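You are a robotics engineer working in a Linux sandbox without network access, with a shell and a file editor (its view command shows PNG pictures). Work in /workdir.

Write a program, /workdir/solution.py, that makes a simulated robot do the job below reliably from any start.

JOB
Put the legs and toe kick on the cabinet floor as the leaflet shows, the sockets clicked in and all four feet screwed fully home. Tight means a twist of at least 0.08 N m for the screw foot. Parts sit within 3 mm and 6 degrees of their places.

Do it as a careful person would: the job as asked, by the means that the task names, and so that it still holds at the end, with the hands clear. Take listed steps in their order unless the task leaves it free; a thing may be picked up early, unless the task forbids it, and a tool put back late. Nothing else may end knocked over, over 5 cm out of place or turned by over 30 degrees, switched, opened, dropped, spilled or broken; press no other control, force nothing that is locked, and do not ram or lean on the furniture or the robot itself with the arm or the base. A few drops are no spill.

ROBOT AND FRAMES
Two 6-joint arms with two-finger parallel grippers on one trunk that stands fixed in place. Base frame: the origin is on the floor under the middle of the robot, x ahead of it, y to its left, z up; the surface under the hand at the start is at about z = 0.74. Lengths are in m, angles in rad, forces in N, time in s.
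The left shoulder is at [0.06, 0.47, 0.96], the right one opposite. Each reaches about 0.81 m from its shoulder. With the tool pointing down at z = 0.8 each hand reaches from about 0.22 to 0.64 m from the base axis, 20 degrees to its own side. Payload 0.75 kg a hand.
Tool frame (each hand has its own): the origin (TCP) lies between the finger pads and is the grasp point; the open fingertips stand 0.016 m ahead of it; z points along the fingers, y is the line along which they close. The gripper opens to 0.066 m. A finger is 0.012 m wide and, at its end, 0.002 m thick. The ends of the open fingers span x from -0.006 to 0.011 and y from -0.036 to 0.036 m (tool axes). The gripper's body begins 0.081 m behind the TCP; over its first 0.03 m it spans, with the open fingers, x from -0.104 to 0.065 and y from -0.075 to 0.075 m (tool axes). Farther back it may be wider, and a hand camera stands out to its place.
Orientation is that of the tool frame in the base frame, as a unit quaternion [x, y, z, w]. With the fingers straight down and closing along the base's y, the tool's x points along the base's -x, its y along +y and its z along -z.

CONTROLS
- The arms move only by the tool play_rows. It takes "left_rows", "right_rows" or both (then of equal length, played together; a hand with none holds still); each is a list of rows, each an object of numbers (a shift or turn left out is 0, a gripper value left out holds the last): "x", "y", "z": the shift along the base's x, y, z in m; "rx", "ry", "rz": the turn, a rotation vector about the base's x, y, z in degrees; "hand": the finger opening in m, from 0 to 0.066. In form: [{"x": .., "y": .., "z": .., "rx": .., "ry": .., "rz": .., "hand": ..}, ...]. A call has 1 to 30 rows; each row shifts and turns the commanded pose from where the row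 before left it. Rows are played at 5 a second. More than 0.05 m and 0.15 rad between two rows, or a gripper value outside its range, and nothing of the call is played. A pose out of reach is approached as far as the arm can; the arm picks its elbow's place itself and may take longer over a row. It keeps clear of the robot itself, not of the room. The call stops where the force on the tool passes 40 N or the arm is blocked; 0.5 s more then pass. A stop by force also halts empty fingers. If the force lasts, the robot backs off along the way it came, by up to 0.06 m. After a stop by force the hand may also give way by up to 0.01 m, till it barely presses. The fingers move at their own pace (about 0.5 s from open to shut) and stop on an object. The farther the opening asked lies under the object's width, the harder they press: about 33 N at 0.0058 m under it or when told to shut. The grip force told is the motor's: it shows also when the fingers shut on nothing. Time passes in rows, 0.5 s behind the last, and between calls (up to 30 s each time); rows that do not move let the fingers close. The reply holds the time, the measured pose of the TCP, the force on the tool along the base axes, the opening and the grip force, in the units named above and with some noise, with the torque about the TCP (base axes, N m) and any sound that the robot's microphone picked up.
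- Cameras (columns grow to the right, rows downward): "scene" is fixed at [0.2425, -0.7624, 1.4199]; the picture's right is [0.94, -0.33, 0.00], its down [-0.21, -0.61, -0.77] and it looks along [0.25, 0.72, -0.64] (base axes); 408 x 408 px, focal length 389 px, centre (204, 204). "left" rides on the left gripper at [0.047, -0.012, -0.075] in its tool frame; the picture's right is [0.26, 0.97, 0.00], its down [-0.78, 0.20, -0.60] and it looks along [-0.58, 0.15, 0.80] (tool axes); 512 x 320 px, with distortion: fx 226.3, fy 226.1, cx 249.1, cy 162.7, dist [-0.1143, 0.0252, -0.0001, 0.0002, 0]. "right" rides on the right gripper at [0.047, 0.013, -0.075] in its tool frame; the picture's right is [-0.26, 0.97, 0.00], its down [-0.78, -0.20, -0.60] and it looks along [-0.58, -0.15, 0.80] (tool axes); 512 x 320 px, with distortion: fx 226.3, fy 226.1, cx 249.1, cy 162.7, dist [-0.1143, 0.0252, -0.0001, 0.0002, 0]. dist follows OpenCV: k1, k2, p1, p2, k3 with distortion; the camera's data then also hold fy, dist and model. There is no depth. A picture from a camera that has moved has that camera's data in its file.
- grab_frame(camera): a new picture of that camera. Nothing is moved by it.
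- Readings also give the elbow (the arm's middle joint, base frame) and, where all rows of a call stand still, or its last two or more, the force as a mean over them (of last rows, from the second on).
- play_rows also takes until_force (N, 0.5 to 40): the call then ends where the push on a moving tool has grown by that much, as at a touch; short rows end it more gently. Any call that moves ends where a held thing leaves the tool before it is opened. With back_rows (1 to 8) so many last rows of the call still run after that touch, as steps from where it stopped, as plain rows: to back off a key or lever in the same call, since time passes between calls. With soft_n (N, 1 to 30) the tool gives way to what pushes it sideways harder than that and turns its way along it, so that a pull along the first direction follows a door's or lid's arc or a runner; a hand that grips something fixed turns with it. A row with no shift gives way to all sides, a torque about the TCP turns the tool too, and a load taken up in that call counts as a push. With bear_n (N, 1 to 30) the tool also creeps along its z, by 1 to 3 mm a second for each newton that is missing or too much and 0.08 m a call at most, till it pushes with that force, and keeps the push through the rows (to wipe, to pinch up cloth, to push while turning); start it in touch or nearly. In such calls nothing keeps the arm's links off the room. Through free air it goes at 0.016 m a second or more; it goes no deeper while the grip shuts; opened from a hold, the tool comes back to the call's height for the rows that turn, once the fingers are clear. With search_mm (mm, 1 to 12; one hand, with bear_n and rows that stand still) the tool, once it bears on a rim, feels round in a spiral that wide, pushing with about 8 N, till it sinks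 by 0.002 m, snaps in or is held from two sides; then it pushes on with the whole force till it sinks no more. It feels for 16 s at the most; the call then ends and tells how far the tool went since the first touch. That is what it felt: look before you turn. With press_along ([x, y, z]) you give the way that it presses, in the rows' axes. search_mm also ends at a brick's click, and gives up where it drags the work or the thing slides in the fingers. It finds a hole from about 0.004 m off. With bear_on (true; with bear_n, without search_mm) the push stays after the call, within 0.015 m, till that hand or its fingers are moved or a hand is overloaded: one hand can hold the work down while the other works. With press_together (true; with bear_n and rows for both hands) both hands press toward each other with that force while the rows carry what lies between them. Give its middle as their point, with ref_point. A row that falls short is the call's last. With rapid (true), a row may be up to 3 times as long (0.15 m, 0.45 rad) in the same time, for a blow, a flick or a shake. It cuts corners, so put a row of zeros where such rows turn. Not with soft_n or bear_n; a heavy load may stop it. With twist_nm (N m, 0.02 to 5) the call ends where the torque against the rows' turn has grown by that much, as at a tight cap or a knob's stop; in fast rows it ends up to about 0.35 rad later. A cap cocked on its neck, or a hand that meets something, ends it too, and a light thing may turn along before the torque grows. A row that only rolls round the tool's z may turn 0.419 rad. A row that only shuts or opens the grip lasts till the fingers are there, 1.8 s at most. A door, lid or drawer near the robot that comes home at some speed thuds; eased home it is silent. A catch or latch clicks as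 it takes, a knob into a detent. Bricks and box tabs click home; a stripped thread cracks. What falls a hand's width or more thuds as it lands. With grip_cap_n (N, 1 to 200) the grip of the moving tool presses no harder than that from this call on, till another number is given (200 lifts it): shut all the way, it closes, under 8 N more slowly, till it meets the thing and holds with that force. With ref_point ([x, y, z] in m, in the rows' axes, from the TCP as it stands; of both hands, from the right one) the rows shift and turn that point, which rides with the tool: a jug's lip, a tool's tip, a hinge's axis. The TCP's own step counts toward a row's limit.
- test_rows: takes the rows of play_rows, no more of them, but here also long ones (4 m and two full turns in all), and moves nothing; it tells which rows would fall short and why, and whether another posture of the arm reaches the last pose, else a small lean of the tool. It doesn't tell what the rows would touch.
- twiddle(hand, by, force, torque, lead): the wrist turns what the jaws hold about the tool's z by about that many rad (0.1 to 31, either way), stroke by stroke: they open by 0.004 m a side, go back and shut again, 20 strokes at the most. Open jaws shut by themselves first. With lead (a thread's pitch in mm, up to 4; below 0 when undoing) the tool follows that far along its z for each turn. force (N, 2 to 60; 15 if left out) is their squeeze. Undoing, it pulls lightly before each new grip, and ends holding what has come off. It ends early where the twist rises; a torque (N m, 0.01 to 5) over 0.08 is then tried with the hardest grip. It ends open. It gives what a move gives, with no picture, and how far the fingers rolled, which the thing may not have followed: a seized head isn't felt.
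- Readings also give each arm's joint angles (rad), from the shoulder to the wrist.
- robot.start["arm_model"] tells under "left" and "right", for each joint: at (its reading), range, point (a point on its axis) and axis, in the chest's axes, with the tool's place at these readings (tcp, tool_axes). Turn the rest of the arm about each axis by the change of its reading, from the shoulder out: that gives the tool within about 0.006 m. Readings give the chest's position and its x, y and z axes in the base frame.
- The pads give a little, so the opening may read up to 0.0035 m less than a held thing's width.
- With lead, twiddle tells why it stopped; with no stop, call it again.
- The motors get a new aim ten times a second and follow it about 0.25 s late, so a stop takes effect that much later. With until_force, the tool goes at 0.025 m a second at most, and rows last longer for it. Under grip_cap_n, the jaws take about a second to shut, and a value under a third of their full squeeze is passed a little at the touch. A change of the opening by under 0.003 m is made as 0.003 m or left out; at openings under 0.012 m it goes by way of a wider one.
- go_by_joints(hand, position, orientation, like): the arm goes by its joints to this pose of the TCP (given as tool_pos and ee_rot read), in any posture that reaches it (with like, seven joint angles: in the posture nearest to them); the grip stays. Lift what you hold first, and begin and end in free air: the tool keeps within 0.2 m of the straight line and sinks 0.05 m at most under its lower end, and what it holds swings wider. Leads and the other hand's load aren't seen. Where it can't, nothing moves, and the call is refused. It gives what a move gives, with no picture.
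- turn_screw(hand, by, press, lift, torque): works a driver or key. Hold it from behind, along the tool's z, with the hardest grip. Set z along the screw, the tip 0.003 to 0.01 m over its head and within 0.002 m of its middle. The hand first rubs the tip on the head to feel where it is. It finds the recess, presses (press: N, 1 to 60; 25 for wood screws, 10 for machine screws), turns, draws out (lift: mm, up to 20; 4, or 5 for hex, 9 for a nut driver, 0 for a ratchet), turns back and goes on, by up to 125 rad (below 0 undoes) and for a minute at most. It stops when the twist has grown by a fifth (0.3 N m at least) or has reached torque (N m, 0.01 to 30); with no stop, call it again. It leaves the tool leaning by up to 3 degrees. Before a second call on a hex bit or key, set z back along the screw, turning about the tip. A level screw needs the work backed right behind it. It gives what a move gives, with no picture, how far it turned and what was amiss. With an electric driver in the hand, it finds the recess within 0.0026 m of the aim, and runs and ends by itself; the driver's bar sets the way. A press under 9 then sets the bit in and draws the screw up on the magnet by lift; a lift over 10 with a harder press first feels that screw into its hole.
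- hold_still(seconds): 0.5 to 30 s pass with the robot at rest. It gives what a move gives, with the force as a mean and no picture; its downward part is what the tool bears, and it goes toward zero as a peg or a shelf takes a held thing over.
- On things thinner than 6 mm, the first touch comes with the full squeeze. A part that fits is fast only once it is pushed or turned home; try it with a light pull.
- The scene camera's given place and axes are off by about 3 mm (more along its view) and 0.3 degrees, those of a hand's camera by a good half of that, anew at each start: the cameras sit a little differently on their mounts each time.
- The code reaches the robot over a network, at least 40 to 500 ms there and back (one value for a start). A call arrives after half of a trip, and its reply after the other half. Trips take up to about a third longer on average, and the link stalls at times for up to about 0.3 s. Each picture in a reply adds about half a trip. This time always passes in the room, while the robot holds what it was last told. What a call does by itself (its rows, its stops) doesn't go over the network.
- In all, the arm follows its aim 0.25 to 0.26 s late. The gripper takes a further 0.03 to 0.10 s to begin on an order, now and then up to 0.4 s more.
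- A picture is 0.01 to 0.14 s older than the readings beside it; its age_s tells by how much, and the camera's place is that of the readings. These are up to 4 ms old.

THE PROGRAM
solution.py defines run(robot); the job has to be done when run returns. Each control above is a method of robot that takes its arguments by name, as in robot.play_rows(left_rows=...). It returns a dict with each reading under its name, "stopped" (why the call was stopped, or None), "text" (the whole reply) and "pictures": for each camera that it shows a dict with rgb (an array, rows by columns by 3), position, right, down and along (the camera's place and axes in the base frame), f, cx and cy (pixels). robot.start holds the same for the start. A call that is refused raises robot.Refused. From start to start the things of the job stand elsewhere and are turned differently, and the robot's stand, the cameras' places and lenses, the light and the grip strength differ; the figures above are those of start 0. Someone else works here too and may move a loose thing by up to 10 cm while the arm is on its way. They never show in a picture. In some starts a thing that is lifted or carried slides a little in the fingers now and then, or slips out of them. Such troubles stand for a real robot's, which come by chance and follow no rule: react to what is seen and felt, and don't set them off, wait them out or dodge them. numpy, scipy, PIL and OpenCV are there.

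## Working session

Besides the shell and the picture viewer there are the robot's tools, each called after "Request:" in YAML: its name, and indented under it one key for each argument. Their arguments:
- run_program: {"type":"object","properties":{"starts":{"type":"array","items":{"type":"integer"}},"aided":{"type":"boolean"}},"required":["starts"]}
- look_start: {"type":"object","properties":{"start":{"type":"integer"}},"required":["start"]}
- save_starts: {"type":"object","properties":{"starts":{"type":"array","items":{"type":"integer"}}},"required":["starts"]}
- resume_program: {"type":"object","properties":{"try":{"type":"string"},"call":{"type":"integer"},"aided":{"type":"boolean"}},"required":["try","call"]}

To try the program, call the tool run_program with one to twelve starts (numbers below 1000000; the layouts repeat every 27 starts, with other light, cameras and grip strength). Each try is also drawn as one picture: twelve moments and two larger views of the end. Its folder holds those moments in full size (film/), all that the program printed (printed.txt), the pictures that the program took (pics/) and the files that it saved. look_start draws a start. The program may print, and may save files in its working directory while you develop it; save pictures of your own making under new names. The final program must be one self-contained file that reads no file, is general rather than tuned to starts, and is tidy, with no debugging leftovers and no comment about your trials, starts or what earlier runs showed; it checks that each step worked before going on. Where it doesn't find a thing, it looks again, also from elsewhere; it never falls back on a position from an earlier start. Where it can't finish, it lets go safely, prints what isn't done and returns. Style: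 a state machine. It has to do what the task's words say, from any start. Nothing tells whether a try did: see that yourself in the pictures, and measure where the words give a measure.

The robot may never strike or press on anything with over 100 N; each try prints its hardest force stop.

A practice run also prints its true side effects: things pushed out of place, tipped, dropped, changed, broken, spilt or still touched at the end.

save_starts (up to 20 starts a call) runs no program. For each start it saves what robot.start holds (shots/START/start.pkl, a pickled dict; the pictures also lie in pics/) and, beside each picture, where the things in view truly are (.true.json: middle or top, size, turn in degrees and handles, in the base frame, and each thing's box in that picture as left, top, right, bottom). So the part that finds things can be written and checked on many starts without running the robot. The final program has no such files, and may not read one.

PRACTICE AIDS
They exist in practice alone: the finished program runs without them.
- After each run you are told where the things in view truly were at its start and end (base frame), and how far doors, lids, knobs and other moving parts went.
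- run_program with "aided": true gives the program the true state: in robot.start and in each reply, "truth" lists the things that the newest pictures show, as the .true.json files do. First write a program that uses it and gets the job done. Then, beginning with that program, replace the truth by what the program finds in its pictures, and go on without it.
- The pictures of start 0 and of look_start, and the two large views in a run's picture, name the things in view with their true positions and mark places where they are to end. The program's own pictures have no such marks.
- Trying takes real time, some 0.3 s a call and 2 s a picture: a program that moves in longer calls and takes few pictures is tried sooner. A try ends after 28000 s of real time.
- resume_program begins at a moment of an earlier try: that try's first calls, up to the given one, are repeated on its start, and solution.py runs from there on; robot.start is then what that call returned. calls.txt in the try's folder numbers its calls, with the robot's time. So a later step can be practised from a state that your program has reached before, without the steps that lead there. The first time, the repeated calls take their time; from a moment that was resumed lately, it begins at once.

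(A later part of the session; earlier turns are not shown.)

```bash
cd /workdir; ls src; wc src/*; cat src/10_geometry.py src/20_shapes.py
```

```text
10_geometry.py
20_shapes.py
40_arm.py
50_vision.py
55_finders.py
60_plan.py
70_skills.py
80_job.py
  116   382  3175 src/10_geometry.py
  230  1284 10444 src/20_shapes.py
  286  1736 14370 src/40_arm.py
  225  1321 11108 src/50_vision.py
  144   995  7679 src/55_finders.py
  379  2496 19026 src/60_plan.py
  482  2481 23368 src/70_skills.py
  221   944  9147 src/80_job.py
 2083 11639 98317 total
"""Fit four sockets, four legs, the toe kick and four screw feet to the cabinet floor.

The hand cameras find the things, and the floor's known outline serves to calibrate the arms.
A state machine (class Job) then works through the leaflet's steps and checks each of them.
Units are metres, radians and newtons; poses are in the base frame unless named otherwise.
"""
from contextlib import suppress
from enum import Enum, auto
from functools import lru_cache
from itertools import islice, product

import cv2
import numpy as np
from scipy.optimize import least_squares
from scipy.spatial.transform import Rotation

TABLE = 0.74
UP = np.array([0.0, 0.0, 1.0])
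DOWN = np.diag([-1.0, 1.0, -1.0])


class Trouble(Exception):
    """A step did not work; the state machine takes stock and tries again."""


# ---------------------------------------------------------------- poses

def rot_x(angle):
    c, s = np.cos(angle), np.sin(angle)
    return np.array([[1, 0, 0], [0, c, -s], [0, s, c]])


def rot_y(angle):
    c, s = np.cos(angle), np.sin(angle)
    return np.array([[c, 0, s], [0, 1, 0], [-s, 0, c]])


def rot_z(angle):
    c, s = np.cos(angle), np.sin(angle)
    return np.array([[c, -s, 0], [s, c, 0], [0, 0, 1]])


def matrix_of(turn):
    return cv2.Rodrigues(np.array(turn, float))[0]


def turn_of(matrix):
    return Rotation.from_matrix(matrix).as_rotvec()


def length(vectors):
    return np.linalg.norm(vectors, axis=-1)


def unit(vectors):
    return vectors / np.maximum(length(vectors), 1e-12)[..., None]


def wrap(angle):
    return (angle + np.pi) % (2 * np.pi) - np.pi


def circle(count):
    """Level unit vectors, evenly spread."""
    angles = np.arange(count) * 2 * np.pi / count
    return np.c_[np.cos(angles), np.sin(angles), np.zeros(count)]


def both_ways(values):
    return np.union1d(values, np.negative(values))


def lattice(*axes):
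    """All combinations of the values given for each coordinate."""
    return np.stack(np.meshgrid(*axes, indexing="ij"), -1).reshape(-1, len(axes)).astype(float)


class Pose:
    """A place p and an orientation R; `pose @ x` carries another pose or points along."""

    def __init__(self, p, R=np.eye(3)):
        self.p, self.R = np.array(p, float), R

    def __matmul__(self, other):
        if isinstance(other, Pose):
            return Pose(self @ other.p, self.R @ other.R)
        return np.asarray(other) @ self.R.T + self.p

    @property
    def inverse(self):
        return Pose(-self.R.T @ self.p, self.R.T)

    @property
    def yaw(self):
        return np.arctan2(self.R[1, 0], self.R[0, 0])

    @property
    def lean(self):
        """Angle between the own z axis and the vertical."""
        return np.arccos(np.clip(self.R[2, 2], -1, 1))

    def shifted(self, shift):
        return Pose(self.p + shift, self.R)

    def nudged(self, twist):
        """Shifted by twist[:3] and turned about its own origin by twist[3:]."""
        return Pose(self.p + twist[:3], matrix_of(twist[3:]) @ self.R)

    def way_to(self, other):
        return np.r_[other.p - self.p, turn_of(other.R @ self.R.T)]


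def upright(x, y, z=TABLE, yaw=0.0):
    return Pose([x, y, z], rot_z(yaw))


# ---------------------------------------------------------------- shapes

class Cylinder:
    def __init__(self, radius, low, high, x=0.0, y=0.0):
        self.radius, self.half = radius, (high - low) / 2
        self.middle = np.array([x, y, (low + high) / 2])
        levels = np.linspace(-self.half, self.half, 2 + int(self.half / 0.008))
        self.skin = np.vstack([self.middle + circle(16) * radius + z * UP for z in levels])

    def shifted(self, shift):
        x, y, z = self.middle + shift
        return Cylinder(self.radius, z - self.half, z + self.half, x, y)

    def distance(self, points):
        d = points - self.middle
        return box_distance(np.stack([length(d[..., :2]) - self.radius, abs(d[..., 2]) - self.half], -1))

    def crossed(self, eye, rays):
        """Which of the rays from the eye meet the solid."""
        eye = eye - self.middle
        square = (rays[:, :2] ** 2).sum(1) + 1e-18
        nearest = -(rays[:, :2] @ eye[:2]) / square
        room = nearest ** 2 - (eye[:2] @ eye[:2] - self.radius ** 2) / square
        chord = np.sqrt(np.maximum(room, 0))
        caps = (np.array([[-self.half], [self.half]]) - eye[2]) / (rays[:, 2] + 1e-12)
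        return np.maximum(nearest - chord, caps.min(0)) < np.minimum(nearest + chord, caps.max(0))

    def edges(self, eye):
        """Points of the silhouette, their tangents and directions that lead out of the solid."""
        eye, around, found = eye - self.middle, circle(48), []
        for sign in (-1, 1):
            rim = around * self.radius + sign * self.half * UP
            keep = (around @ eye > self.radius) != (sign * eye[2] > self.half)
            found.append((rim[keep], np.cross(UP, around[keep]), around[keep] + sign * UP))
        if length(eye[:2]) > 1.05 * self.radius:
            levels = np.arange(0.002 - self.half, self.half - 0.001, 0.003)[:, None]
            for sign in (-1, 1):
                out = rot_z(sign * np.arccos(self.radius / length(eye[:2]))) @ unit(eye * [1, 1, 0])
                side = out * self.radius + levels * UP
                found.append((side, 0 * side + UP, 0 * side + out))
        points, tangents, outward = map(np.vstack, zip(*found))
        return points + self.middle, tangents, outward


class Box:
    def __init__(self, low, high):
        self.middle, self.half = np.add(low, high) / 2, np.subtract(high, low) / 2
        self.skin = self.middle + lattice(*[np.linspace(-h, h, 2 + int(h / 0.01)) for h in self.half])

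    def distance(self, points):
        return box_distance(abs(points - self.middle) - self.half)

    def crossed(self, eye, rays):
        walls = (np.array([-self.half, self.half])[:, None] + self.middle - eye) / (rays + 1e-12)
        return walls.min(0).max(1) < walls.max(0).min(1)

    def edges(self, eye, faces=(1,)):
        """The edges of which the eye sees so many faces: 1 for the silhouette, 2 for the creases."""
        eye, axes, found = eye - self.middle, np.eye(3), []
        for along, first, second in product(range(3), (-1, 1), (-1, 1)):
            i, j = (along + 1) % 3, (along + 2) % 3
            if sum([first * eye[i] > self.half[i], second * eye[j] > self.half[j]]) in faces:
                out = first * axes[i] + second * axes[j]
                steps = np.arange(0.003 - self.half[along], self.half[along] - 0.002, 0.004)[:, None]
                edge = out * self.half + steps * axes[along]
                found.append((edge, 0 * edge + axes[along], 0 * edge + out))
        points, tangents, outward = map(np.vstack, zip(*found))
        return points + self.middle, tangents, outward


def box_distance(beyond):
    """Signed distance, from how far a point lies beyond each pair of faces."""
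    return length(np.maximum(beyond, 0)) + np.minimum(beyond.max(-1), 0)


def across(eye, points, tangents, outward):
    """For edge points, the outward direction square to both the edge and the line of sight."""
    normals = unit(np.cross(tangents, points - eye))
    return np.where((normals * outward).sum(1, keepdims=True) < 0, -normals, normals)


class Shape:
    """A union of boxes and upright cylinders, with its origin at the bottom."""

    def __init__(self, name, pieces, grip_width=0.0, ribs=0.0):
        self.name, self.pieces, self.grip_width = name, pieces, grip_width
        self.ribs = ribs   # how far the true outline strays from that of the pieces
        self.skin = np.vstack([piece.skin for piece in pieces])
        self.height = self.skin[:, 2].max()
        self.radius = length(self.skin[:, :2]).max()

    def distance(self, points):
        return np.min([piece.distance(points) for piece in self.pieces], 0)

    def covers(self, eye, points):
        return np.any([piece.crossed(eye, points - eye) for piece in self.pieces], 0)

    def outline(self, eye):
        """The silhouette as seen from the eye: points and outward normals."""
        points, tangents, outward = map(np.vstack, zip(*[piece.edges(eye) for piece in self.pieces]))
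        normals = across(eye, points, tangents, outward)
        free = ~self.covers(eye, points + 0.0007 * normals)
        return points[free], normals[free]


HOLES = np.array([[-0.11, -0.05, 0], [0.11, -0.05, 0], [-0.11, 0.08, 0], [0.11, 0.08, 0]])
FLOOR_HALF = np.array([0.152, 0.12, 0.0])
FLOOR_THICKNESS = 0.018
HOLE_RADIUS = 0.0146


class FloorShape(Shape):
    """The floor, told by the edges of its top face and of the black pieces on it; its FRONT edge lies toward -y."""

    def __init__(self, black=()):
        super().__init__("cabinet floor", [Box(-FLOOR_HALF, FLOOR_HALF + FLOOR_THICKNESS * UP)])
        self.black = black and Shape("fittings", black)
        points, outward = [], []
        for sign in (-1, 1):
            for side, out in ((lattice(np.arange(-0.146, 0.147, 0.004), [sign * FLOOR_HALF[1]], [0]), [0, sign, 0]),
                              (lattice([sign * FLOOR_HALF[0]], np.arange(-0.114, 0.115, 0.004), [0]), [sign, 0, 0])):
                points.append(side)
                outward.append(0 * side + out)
        for hole in HOLES:
            points.append(hole + HOLE_RADIUS * circle(32))
            outward.append(-circle(32))
        self.rim, self.outward = np.vstack(points) + FLOOR_THICKNESS * UP, np.vstack(outward)

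    def outline(self, eye):
        """Points and normals that lead from light to dark."""
        normals = across(eye, self.rim, np.cross(UP, self.outward), self.outward)
        if not self.black:
            return self.rim, normals
        free = ~self.black.covers(eye, self.rim + 0.003 * normals) & ~self.black.covers(eye, self.rim)
        points, outward = self.black.outline(eye)
        return np.vstack([self.rim[free], points]), np.vstack([normals[free], -outward])


class Part(Shape):
    """A small round part: (radius, low, high) steps along its axis, and a bore in its top."""

    def __init__(self, name, steps, bore, grip_height, ribs=0.0):
        super().__init__(name, [Cylinder(*step) for step in steps], 2 * steps[-1][0], ribs)
        self.bore, self.grip_height = bore, grip_height

    def outline(self, eye):
        points, normals = super().outline(eye)
        if self.bore and eye[2] > self.height:
            rim = self.bore * circle(32) + self.height * UP
            points = np.vstack([points, rim])
            normals = np.vstack([normals, across(eye, rim, np.cross(UP, circle(32)), circle(32))])
        return points, normals


class Board(Shape):
    """The toe kick's board alone, told by all of its edges."""

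    def outline(self, eye):
        edges = self.pieces[0].edges(eye, faces=(1, 2))
        free = ~RINGS.covers(eye, edges[0])
        return edges[0][free], across(eye, *edges)[free]


class Rings(Shape):
    """The toe kick's rings alone, as far as they are clear of the board."""

    def outline(self, eye):
        points, normals = super().outline(eye)
        free = (points[:, 1] > 0.02) & ((eye[1] > 0) | ~BOARD.covers(eye, points + 0.001 * normals))
        return points[free], normals[free]


class Taper:
    """The hull between two sets of corners; it only serves as something that moves."""

    def __init__(self, first, second):
        self.skin = np.linspace(first, second, 7).reshape(-1, 3)


def fingers(opening):
    """Blade and knuckle of both fingers, in the tool frame."""
    def section(half_width, inner, outer, z, sign):
        return lattice([-half_width, 0, half_width], sign * (opening / 2 + np.array([inner, outer])), [z])

    return [Taper(section(*first, sign), section(*second, sign)) for sign in (-1, 1) for first, second in (
        ((0.0065, 0.0005, 0.0027, 0.0172), (0.021, 0.002, 0.021, -0.045)),
        ((0.027, 0.002, 0.024, -0.046), (0.027, 0.002, 0.024, -0.08)))]


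@lru_cache
def hand_shape(opening):
    return Shape("hand", fingers(opening) + [
        Box([-0.025, -0.075, -0.1], [0.025, 0.075, -0.078]), Box([0.03, -0.035, -0.095], [0.065, 0.035, -0.072]),
        Box([-0.104, -0.025, -0.14], [-0.03, 0.025, -0.095]), Box([-0.04, -0.029, -0.23], [0.04, 0.029, -0.1])])


class Thing:
    """A shape at a pose."""

    def __init__(self, shape, pose):
        self.shape, self.pose = shape, pose

    @property
    def skin(self):
        return self.pose @ self.shape.skin

    def distance(self, points):
        return self.shape.distance(self.pose.inverse @ points)


RING_OFFSET, RING_LOW, RING_HIGH = 0.0365, 0.044, 0.058

FLOOR = FloorShape()
SOCKET = Part("socket", [(0.014, 0, 0.010), (0.028, 0.010, 0.015), (0.020, 0.015, 0.041)], 0.0165, 0.040)
LEG = Part("leg", [(0.016, 0, 0.085)], 0.0125, 0.070)
FOOT = Part("foot", [(0.011, 0, 0.018), (0.0224, 0.018, 0.034)], 0, 0.033, ribs=0.0013)
PARTS = (SOCKET, LEG, FOOT)
BOARD = Board("board", [Box([-0.152, -0.006, 0], [0.152, 0.006, 0.082])])
RINGS = Rings("rings", [Cylinder(0.0215, RING_LOW, RING_HIGH, x, RING_OFFSET) for x in HOLES[:2, 0]])
KICK = Shape("toe kick", BOARD.pieces + RINGS.pieces, 0.012)

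# Where each kind of part ends up, over its hole in the floor's frame, and how deep it goes in.
SEAT_HEIGHT = {SOCKET: 0.008, LEG: 0.023, FOOT: 0.099}
SEAT_DEPTH = {SOCKET: 0.010, LEG: 0.026, FOOT: 0.009}
THREAD_LENGTH, THREAD_TURN = 0.009, 6 * np.pi
KICK_SEAT = Pose([0, HOLES[0, 1] - RING_OFFSET, FLOOR_THICKNESS])
KICK_RISE = SEAT_HEIGHT[LEG] + LEG.height - FLOOR_THICKNESS - RING_LOW   # where its rings leave the legs
RING_MOUTHS = np.array([[x, RING_OFFSET, RING_LOW] for x in HOLES[:2, 0]])
```

```bash
cd /workdir; cat src/50_vision.py
```

```text
# ---------------------------------------------------------------- seeing

MAT_SPOTS = lattice(np.arange(0.27, 0.75, 0.012), np.arange(-0.56, 0.56, 0.012), [TABLE])
FREE_TWISTS = np.eye(6)
LEVEL_TWISTS = FREE_TWISTS[[0, 1, 5]]


def ramp(value, low, high):
    return np.clip((value - low) / (high - low), 0, 1)


def sample(image, pixels):
    """Values of an image between its pixels; NaN outside of it."""
    where = np.clip(pixels, -9, 9999).astype(np.float32).reshape(-1, 1, 2)
    parts = [cv2.remap(image, where[i:i + 30000], None, cv2.INTER_LINEAR, borderValue=(np.nan,) * 4)
             for i in range(0, len(where), 30000)]
    return np.concatenate(parts or [np.zeros(0)]).reshape(pixels.shape[:-1] + image.shape[2:])


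class View:
    """A hand camera's picture, its colours taken relative to those of the table's mat."""

    def __init__(self, arm, picture):
        self.arm = arm
        self.q = arm.ideal.solve(camera_pose(picture) @ arm.mount.inverse)
        self.focal = np.array([picture["f"], picture["fy"]])
        self.centre = np.array([picture["cx"], picture["cy"]]) - 0.5
        self.distortion = picture["dist"][:2]
        self.colour = cv2.GaussianBlur(picture["rgb"].astype(np.float32), (0, 0), 0.7)
        self.update()
        self.fingers = np.zeros(self.colour.shape[:2], np.uint8)
        for piece in fingers(arm.opening):
            self.paint(self.fingers, self.tool @ piece.skin)
        self.colour /= self.mat_colour()

    def update(self):
        self.tool = self.arm.chain.pose(self.q)
        self.pose = self.tool @ self.arm.camera_on(self.arm.chain)

    def mat_colour(self):
        """The mat is the least red of the bright things on the table; its hue is steady for a camera."""
        spots = sample(self.hiding(self.colour), self.pixels(MAT_SPOTS)) + 0.01
        spots = spots[~np.isnan(spots[:, 0])]
        if self.arm.mat is None:
            spots = spots[spots[:, 1] > 0.35 * np.percentile(spots[:, 1], 85)]
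            redness = spots[:, 0] / spots[:, 1]
            self.arm.mat = np.median(spots[redness < np.percentile(redness, 8) + 0.05], 0)
        spots = spots / self.arm.mat
        spots = spots[(abs(spots / spots[:, 1:2] - 1).max(1) < 0.04) & (spots[:, 1] > 0.6)]
        return self.arm.mat * (np.median(spots, 0) if len(spots) > 15 else 1)

    def bent(self, flat):
        square = (flat ** 2).sum(-1, keepdims=True)
        return flat * (1 + self.distortion[0] * square + self.distortion[1] * square ** 2) * self.focal + self.centre

    def flat(self, points):
        local = self.pose.inverse @ points
        return local[..., :2] / np.maximum(local[..., 2:], 1e-3)

    def pixels(self, points):
        return self.bent(self.flat(points))

    def paint(self, mask, points):
        """Fill in the convex hull of some points."""
        points = points[(points - self.pose.p) @ self.pose.R[:, 2] > 0.004]
        if len(points) > 2:
            hull = cv2.convexHull(self.flat(points).astype(np.float32))[:, 0]
            rim = np.linspace(hull, np.roll(hull, -1, 0), 12, axis=1).reshape(-1, 2)
            cv2.fillPoly(mask, [np.clip(self.bent(rim), -5000, 5000).round().astype(np.int32)], 1)

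    def cover(self, thing):
        """Count a thing in the hand as one of the fingers."""
        for piece in thing.shape.pieces:
            self.paint(self.fingers, thing.pose @ piece.skin)

    def hiding(self, image, things=()):
        """The image with NaN where the fingers or these things are."""
        mask = self.fingers.copy()
        for thing in things:
            for piece in thing.shape.pieces:
                self.paint(mask, thing.pose @ piece.skin)
        image = image.astype(np.float32)
        image[cv2.dilate(mask, np.ones((7, 7), np.uint8)) > 0] = np.nan
        return image


def find_edges(view, image, points, normals, reach):
    """Search across predicted edge points for the steepest outward fall of an image.

    Returns the offsets in pixels, how sure each one is (0 to 1, NaN if hidden) and pixels per metre.
    """
    pixels = view.pixels(points)
    direction = (view.pixels(points + 1e-4 * normals) - pixels) / 1e-4
    offsets = np.arange(-reach - 1, reach + 1.1, 0.5)
    profile = sample(image, pixels[:, None] + offsets[:, None] * unit(direction)[:, None])
    fall, offsets = profile[:, :-2] - profile[:, 2:], offsets[1:-1]
    if fall.ndim == 3:
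        fall = length(fall)
    hidden = np.isnan(fall[:, len(offsets) // 2])
    peaks = (fall[:, 1:-1] >= fall[:, :-2]) & (fall[:, 1:-1] > fall[:, 2:])
    merit = np.where(peaks, fall[:, 1:-1], 0) * np.exp(-0.5 * (offsets[1:-1] / reach) ** 2)
    rows, best = np.arange(len(points)), merit.argmax(1)
    before, peak, after = (np.nan_to_num(fall[rows, best + i]) for i in range(3))
    found = offsets[best + 1] + np.clip(0.25 * (before - after) / np.minimum(before - 2 * peak + after, -1e-9), -1, 1)
    sure = ramp(peak, 0.015, 0.06) * peaks[rows, best]
    return found, np.where(hidden, np.nan, sure), np.maximum(length(direction), 1)


class Fit:
    """Moves a thing along some twists until its outlines lie on the edges in (shape, view, image) sights.

    pose is the result, information its inverse covariance from the pictures alone, count the
    number of outline points that were found and share their part of all that were in sight.
    """

    def __init__(self, sights, pose, twists, spread, reaches):
        self.pose, moved, prior = pose, np.zeros(len(twists)), np.diag(1 / np.square(spread))
        for reach in reaches:
            slopes, offsets, sure = self.measure(sights, reach)
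            slopes, weights, step = slopes @ twists.T, sure, 0 * moved
            for width in max(reach / 4, 0.4) * np.array([3, 2, 1, 1]):
                weights = sure / (width ** 2 + (offsets - slopes @ step) ** 2)
                self.information = slopes.T @ (slopes * weights[:, None])
                step = np.linalg.solve(self.information + prior, slopes.T @ (weights * offsets) - prior @ moved)
            self.pose, moved = self.pose.nudged(step @ twists), moved + step
        self.count = sure[abs(offsets - slopes @ step) < 1].sum()
        self.share = self.count / max(len(sure), 1)

    def measure(self, sights, reach):
        found = []
        for shape, view, image in sights:
            points, normals = shape.outline(self.pose.inverse @ view.pose.p)
            points, normals = self.pose @ points, normals @ self.pose.R.T
            blur = max(shape.ribs * view.focal[0] / length(self.pose @ (shape.height * UP) - view.pose.p), 1)
            offsets, sure, scale = find_edges(view, image, points, normals, round(reach * blur ** 0.7))
            slopes = np.c_[normals, np.cross(points - self.pose.p, normals)] * scale[:, None]
            found.append(np.c_[slopes / blur, offsets / blur, sure][~np.isnan(sure)])
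        found = np.vstack(found)
        return found[:, :6], found[:, 6], found[:, 7]


def mean_seen(values, least=1):
    """Mean over the first axis of the values that are not NaN; NaN if there are too few."""
    seen = (~np.isnan(values)).sum(0)
    return np.where(seen >= least, np.nansum(values, 0) / np.maximum(seen, 1), np.nan)


def woodiness(colour):
    return ramp(colour[..., 0], 1.5, 1.8) * ramp(colour[..., 0] / (colour[..., 2] + 0.01), 1.15, 1.3)


def matness(colour):
    green = colour[..., 1:2] + 0.01
    return ramp(-abs(colour / green - 1).max(-1), -0.1, -0.05) * ramp(green[..., 0], 0.4, 0.55)


def spot_table(views):
    """A box for the table, whose edges are those of its mat."""
    xs, ys = np.arange(0.15, 0.6, 0.003), np.arange(-0.7, 0.7, 0.003)
    spots = lattice(xs, ys, [TABLE])
    mat = mean_seen(np.array([sample(v.hiding(matness(v.colour)), v.pixels(spots)) for v in views])).reshape(len(xs), -1)
    rows = mean_seen(mat.T[abs(ys) < 0.5]) > 0.3
    columns = mean_seen(mat[rows]) > 0.6
    if not columns.any():
        raise Trouble("the table is not seen")
    return Box([xs[rows].min(), ys[columns].min(), 0], [1, ys[columns].max(), 2])


def spot_floor(views):
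    """Rough pose of the floor, by matching its shape to the wood seen from above."""
    cell = 0.004
    xs, ys = np.arange(0.1, 0.8, cell), np.arange(-0.5, 0.5, cell)
    spots = lattice(xs, ys, [TABLE + FLOOR_THICKNESS])
    wood = mean_seen(np.array([sample(v.hiding(woodiness(v.colour)), v.pixels(spots)) for v in views]))
    wood = np.nan_to_num(2 * wood - 1).reshape(len(xs), len(ys)).astype(np.float32)
    near = lattice(*[np.arange(-54, 55) * cell] * 2, [0])
    best = (-np.inf, None)
    for yaw in np.radians(np.arange(0, 360, 3)):
        local = near @ rot_z(yaw)
        beyond = (abs(local) - FLOOR_HALF)[:, :2].max(1)
        pattern = np.select([length(local[:, None] - HOLES).min(1) < HOLE_RADIUS, beyond < -0.02, beyond < 0, beyond < 0.02],
                            [-1, 0.3, 1, -1]).reshape(109, 109)
        score = cv2.filter2D(wood, -1, pattern.astype(np.float32), borderType=cv2.BORDER_CONSTANT)
        if score.max() > best[0]:
            best = (score.max(), upright(*spots[score.argmax(), :2], yaw=yaw))
    return best[1]


def floor_sights(views, floor, built, others):
    """The floor is seen together with the sockets and legs that are built on it."""
    black = [thing for thing in built if thing.shape in (SOCKET, LEG)]
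    shape = FloorShape([piece.shifted(floor.inverse @ thing.pose.p)
                        for thing in black for piece in thing.shape.pieces[-2:]])
    others = [thing for thing in [*built, *others] if thing not in black]
    return [(shape, view, view.hiding(np.minimum(view.colour[..., 0], 3), others)) for view in views]


def fit_floor(view, guess, built=(), others=(), spread=(0.01, 0.01, 0.01, 0.03, 0.03, 0.03)):
    """The floor's pose as it appears to one camera, which also takes up that arm's errors."""
    return Fit(floor_sights([view], guess, built, others), guess, FREE_TWISTS, spread, (12, 8, 5, 3, 2, 2))


def calibrate(arms, sightings, floor):
    """Give the arms the errors that best explain (view, floor fit) pairs; returns the floor's pose."""
    jitter = np.diag(np.repeat([0.0003, 0.0012], 3) ** 2)
    records = [(view, view.pose.inverse @ fit.pose,
                np.linalg.cholesky(np.linalg.inv(4 * np.linalg.inv(fit.information) + jitter)).T) for view, fit in sightings]

    def unpack(values):
        errors = values[3:].reshape(len(arms), -1) * ERROR_SPREAD
        return floor.nudged(0.01 * values[:3] @ LEVEL_TWISTS), {a: Chain(a.side, e) for a, e in zip(arms, errors)}

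    def misfit(values):
        pose, chains = unpack(values)
        misses = [weight @ pose.way_to(chains[v.arm].pose(v.q) @ v.arm.camera_on(chains[v.arm]) @ seen)
                  for v, seen, weight in records]
        return np.r_[values[3:], np.concatenate([miss / (1 + miss @ miss / 50) ** 0.25 for miss in misses])]

    start = np.concatenate([np.zeros(3)] + [arm.chain.errors / ERROR_SPREAD for arm in arms])
    floor, chains = unpack(least_squares(misfit, start, ftol=1e-4, max_nfev=8).x)
    for arm in arms:
        arm.chain = chains[arm]
    return floor
```

```bash
cd /workdir; cat src/55_finders.py
```

```text
def likeness(shape, colour):
    """How much each pixel looks like that shape's material, from 0 to 1."""
    green = colour[..., 1] + 0.01
    red, blue = colour[..., 0] / green, colour[..., 2] / green
    if shape is KICK:
        return ramp(red, 1.16, 1.24) * ramp(-blue, -0.95, -0.89) * ramp(-green, -1.5, -1.3)
    if shape is FOOT:
        return ramp(blue, 1.025, 1.075) * ramp(green, 0.55, 0.7) * ramp(-green, -1.75, -1.5)
    return ramp(-green, -0.68, -0.52)


def contrast(shape, colour):
    """An image that falls where the shape's outline is crossed outward."""
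    if shape in (KICK, BOARD):
        return colour * [1, 1, 1.5]
    if shape is RINGS:
        return colour @ [-2.16, 0, 3]
    if shape is FOOT:
        return 4 * (colour @ [-0.25, -0.45, 1]) / np.sqrt(np.maximum(colour[..., 1], 0.3))
    return -colour.mean(-1)


def sights_of(shape, views, others=()):
    return [(shape, view, view.hiding(contrast(shape, view.colour), others)) for view in views]


def part_scores(shape, views, others, spots):
    """For each spot, how well the pictures show the part standing there."""
    inside = np.vstack([piece.middle + circle(8) * (piece.radius - 0.003) + z * UP for piece in shape.pieces
                        if piece.radius > 0.015 for z in np.array([-1, 1]) * (piece.half - 0.002)])
    widest = max(shape.pieces, key=lambda piece: piece.radius)
    levels = widest.middle + np.linspace(-0.8, 0.8, 3)[:, None] * widest.half * UP
    images = [view.hiding(likeness(shape, view.colour), others) for view in views]
    middle = mean_seen(np.array([sample(image, view.pixels(spots + widest.middle)) for view, image in zip(views, images)]))
    likely, scores, weights = spots[middle > 0.4], [], []
    for view, image in zip(views, images):
        aside = unit(np.cross(UP, likely - view.pose.p))[:, None] * (widest.radius + 0.005)
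        outside = np.concatenate([levels + aside, levels - aside], 1)
        within, beyond = (sample(image, view.pixels(likely[:, None] + probes)).T for probes in (inside, outside))
        scores.append(mean_seen(within, len(inside) * 0.6) ** 2 - 0.7 * mean_seen(beyond, 2))
        weights.append(1 / length(likely - view.pose.p) ** 2)
    result = np.zeros(len(spots))
    weights = np.where(np.isnan(scores), 0, weights)
    result[middle > 0.4] = np.nansum(weights * scores, 0) / (weights.sum(0) + 1)
    return result


def fit_part(shape, guess, views, others=(), spread=(0.005, 0.005, 0.001), reaches=(5, 3, 2)):
    return Fit(sights_of(shape, views, others), guess, FREE_TWISTS[:3], spread, reaches)


def spot_parts(shape, views, others, spots, count, least=0.45):
    """Up to count parts of one kind that stand at any of these spots."""
    scores, found = part_scores(shape, views, others, spots), []
    while len(found) < count and scores.max() > least:
        best = spots[scores.argmax()]
        fit = fit_part(shape, Pose(best), views, others)
        if fit.share > 0.38:
            found.append(Thing(shape, fit.pose))
        scores[length(spots - best) < 0.035] = 0
    return found


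def fit_kick(guess, views, others=()):
    """The toe kick as it rests on the table."""
    return Fit(sights_of(KICK, views, others), guess, LEVEL_TWISTS, (0.01, 0.01, 0.05), (8, 5, 3, 2, 2))


def fit_raised_kick(guesses, views):
    """The toe kick over the floor, where its rings show more plainly than its wood."""
    sights = sights_of(BOARD, views) + sights_of(RINGS, views)
    fits = [Fit(sights, guess, FREE_TWISTS, (0.004, 0.004, 0.004, 0.03, 0.03, 0.02), (8, 5, 3, 2, 2)) for guess in guesses]
    return max(fits, key=lambda fit: fit.count)


def ring_rise(mouth, views):
    """How far above its place a white ring of the toe kick is seen on its black leg; NaN if it is not there."""
    rises, depth, scores, weights = np.arange(-0.006, KICK_RISE, 0.0005), RING_HIGH - RING_LOW, [], []
    for view in views:
        image, toward = view.hiding(ramp(view.colour[..., 2], 0.5, 1.6)), unit((view.pose.p - mouth) * [1, 1, 0])
        facing = np.array([rot_z(angle) @ toward for angle in np.linspace(-0.8, 0.8, 9)])[:, None]
        under, low, top, above = (sample(image, view.pixels(mouth + radius * facing + (z + rises[:, None]) * UP))
                                  for radius, z in ((0.0215, -0.003), (0.0215, 0.003), (0.0195, depth), (0.016, depth + 0.003)))
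        scores.append(np.nan_to_num(mean_seen(np.maximum(low - under, 0) + np.maximum(top - above, 0), 5)) / 2)
        weights.append(scores[-1].max() ** 2 / length(view.pose.p - mouth) ** 2 + 1e-9)
    score = np.average(scores, 0, weights)
    return np.average(rises, weights=np.maximum(score - 0.8 * score.max(), 0)) if score.max() > 0.22 else np.nan


def spot_hung_kick(seat, views):
    """The pose of the toe kick if it is on the legs, all the way down or not."""
    first, second = (ring_rise(mouth, views) for mouth in seat @ RING_MOUTHS)
    if np.isnan(first + second):
        return None
    return seat @ Pose((first + second) / 2 * UP, rot_y((first - second) / length(RING_MOUTHS[1] - RING_MOUTHS[0])))


def spot_kick(views, others=()):
    """Rough pose of the standing toe kick: a thin brown wall, with white rings on one side."""
    cell = 0.004
    xs, ys = np.arange(0.2, 0.8, cell), np.arange(-0.62, 0.62, cell)
    spots = lattice(xs, ys, [TABLE])
    brown = []
    for view in views:
        image = view.hiding(likeness(KICK, view.colour), others)
        brown.append(np.min([sample(image, view.pixels(spots + z * UP)) for z in (0.03, 0.078)], 0))
    brown = np.nan_to_num(mean_seen(np.array(brown)) ** 2).reshape(len(xs), len(ys)).astype(np.float32)
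    near = lattice(*[np.arange(-45, 46) * cell] * 2, [0])
    best = (-np.inf, None)
    for yaw in np.radians(np.arange(0, 180, 2)):
        beyond = (abs(near @ rot_z(yaw)) - KICK.pieces[0].half)[:, :2].max(1)
        pattern = np.select([beyond < 0, beyond < 0.016], [1, -0.2]).reshape(91, 91) / (beyond < 0).sum()
        score = cv2.filter2D(brown, -1, pattern.astype(np.float32), borderType=cv2.BORDER_CONSTANT)
        if score.max() > best[0]:
            best = (score.max(), upright(*spots[score.argmax()], yaw=yaw))
    rims = np.vstack([[x, RING_OFFSET, RING_HIGH] + 0.0195 * circle(16) for x in HOLES[:2, 0]])

    def whiteness(pose):
        colours = np.vstack([sample(view.hiding(view.colour, others), view.pixels(pose @ rims)) for view in views])
        return np.nansum(ramp(colours[:, 2], 1.2, 1.6))

    fits = [fit_kick(best[1] @ Pose([0, 0, 0], rot_z(turn)), views, others) for turn in (0, np.pi)]
    fit = max(fits, key=lambda fit: whiteness(fit.pose))
    return fit.pose if fit.share > 0.5 and whiteness(fit.pose) > 10 else None


def fit_carried(view, carried):
    """Where a part sits between the pads, in the tool frame; it may have slid or turned there."""
    x, y, z = view.tool.R.T
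    sights = sights_of(carried.shape, [view])
    axis, best = carried.pose.R[:, 2], None
    centred = Pose(carried.pose.p * [1, 0, 1], matrix_of(np.cross(axis, axis * [1, 0, 1])) @ carried.pose.R)
    for slide, turn in product((0, 0.006, 0.012, -0.006), (0, 0.15, -0.15, 0.3, -0.3)):
        guess = view.tool @ Pose([0, 0, slide], rot_y(turn)) @ centred
        twists = np.array([[*axis, 0, 0, 0] for axis in (x, y, z)]
                          + [[*np.cross(axis, guess.p - view.tool.p), *axis] for axis in (x, y)])
        fit = Fit(sights, guess, twists, (0.002, 0.001, 0.002, 0.01, 0.03), (10, 6, 4, 2, 2))
        if best is None or fit.share > best.share + 0.05:
            best = fit
        if best.share > 0.75:
            break
    return view.tool.inverse @ best.pose if best.share > 0.35 else None
```

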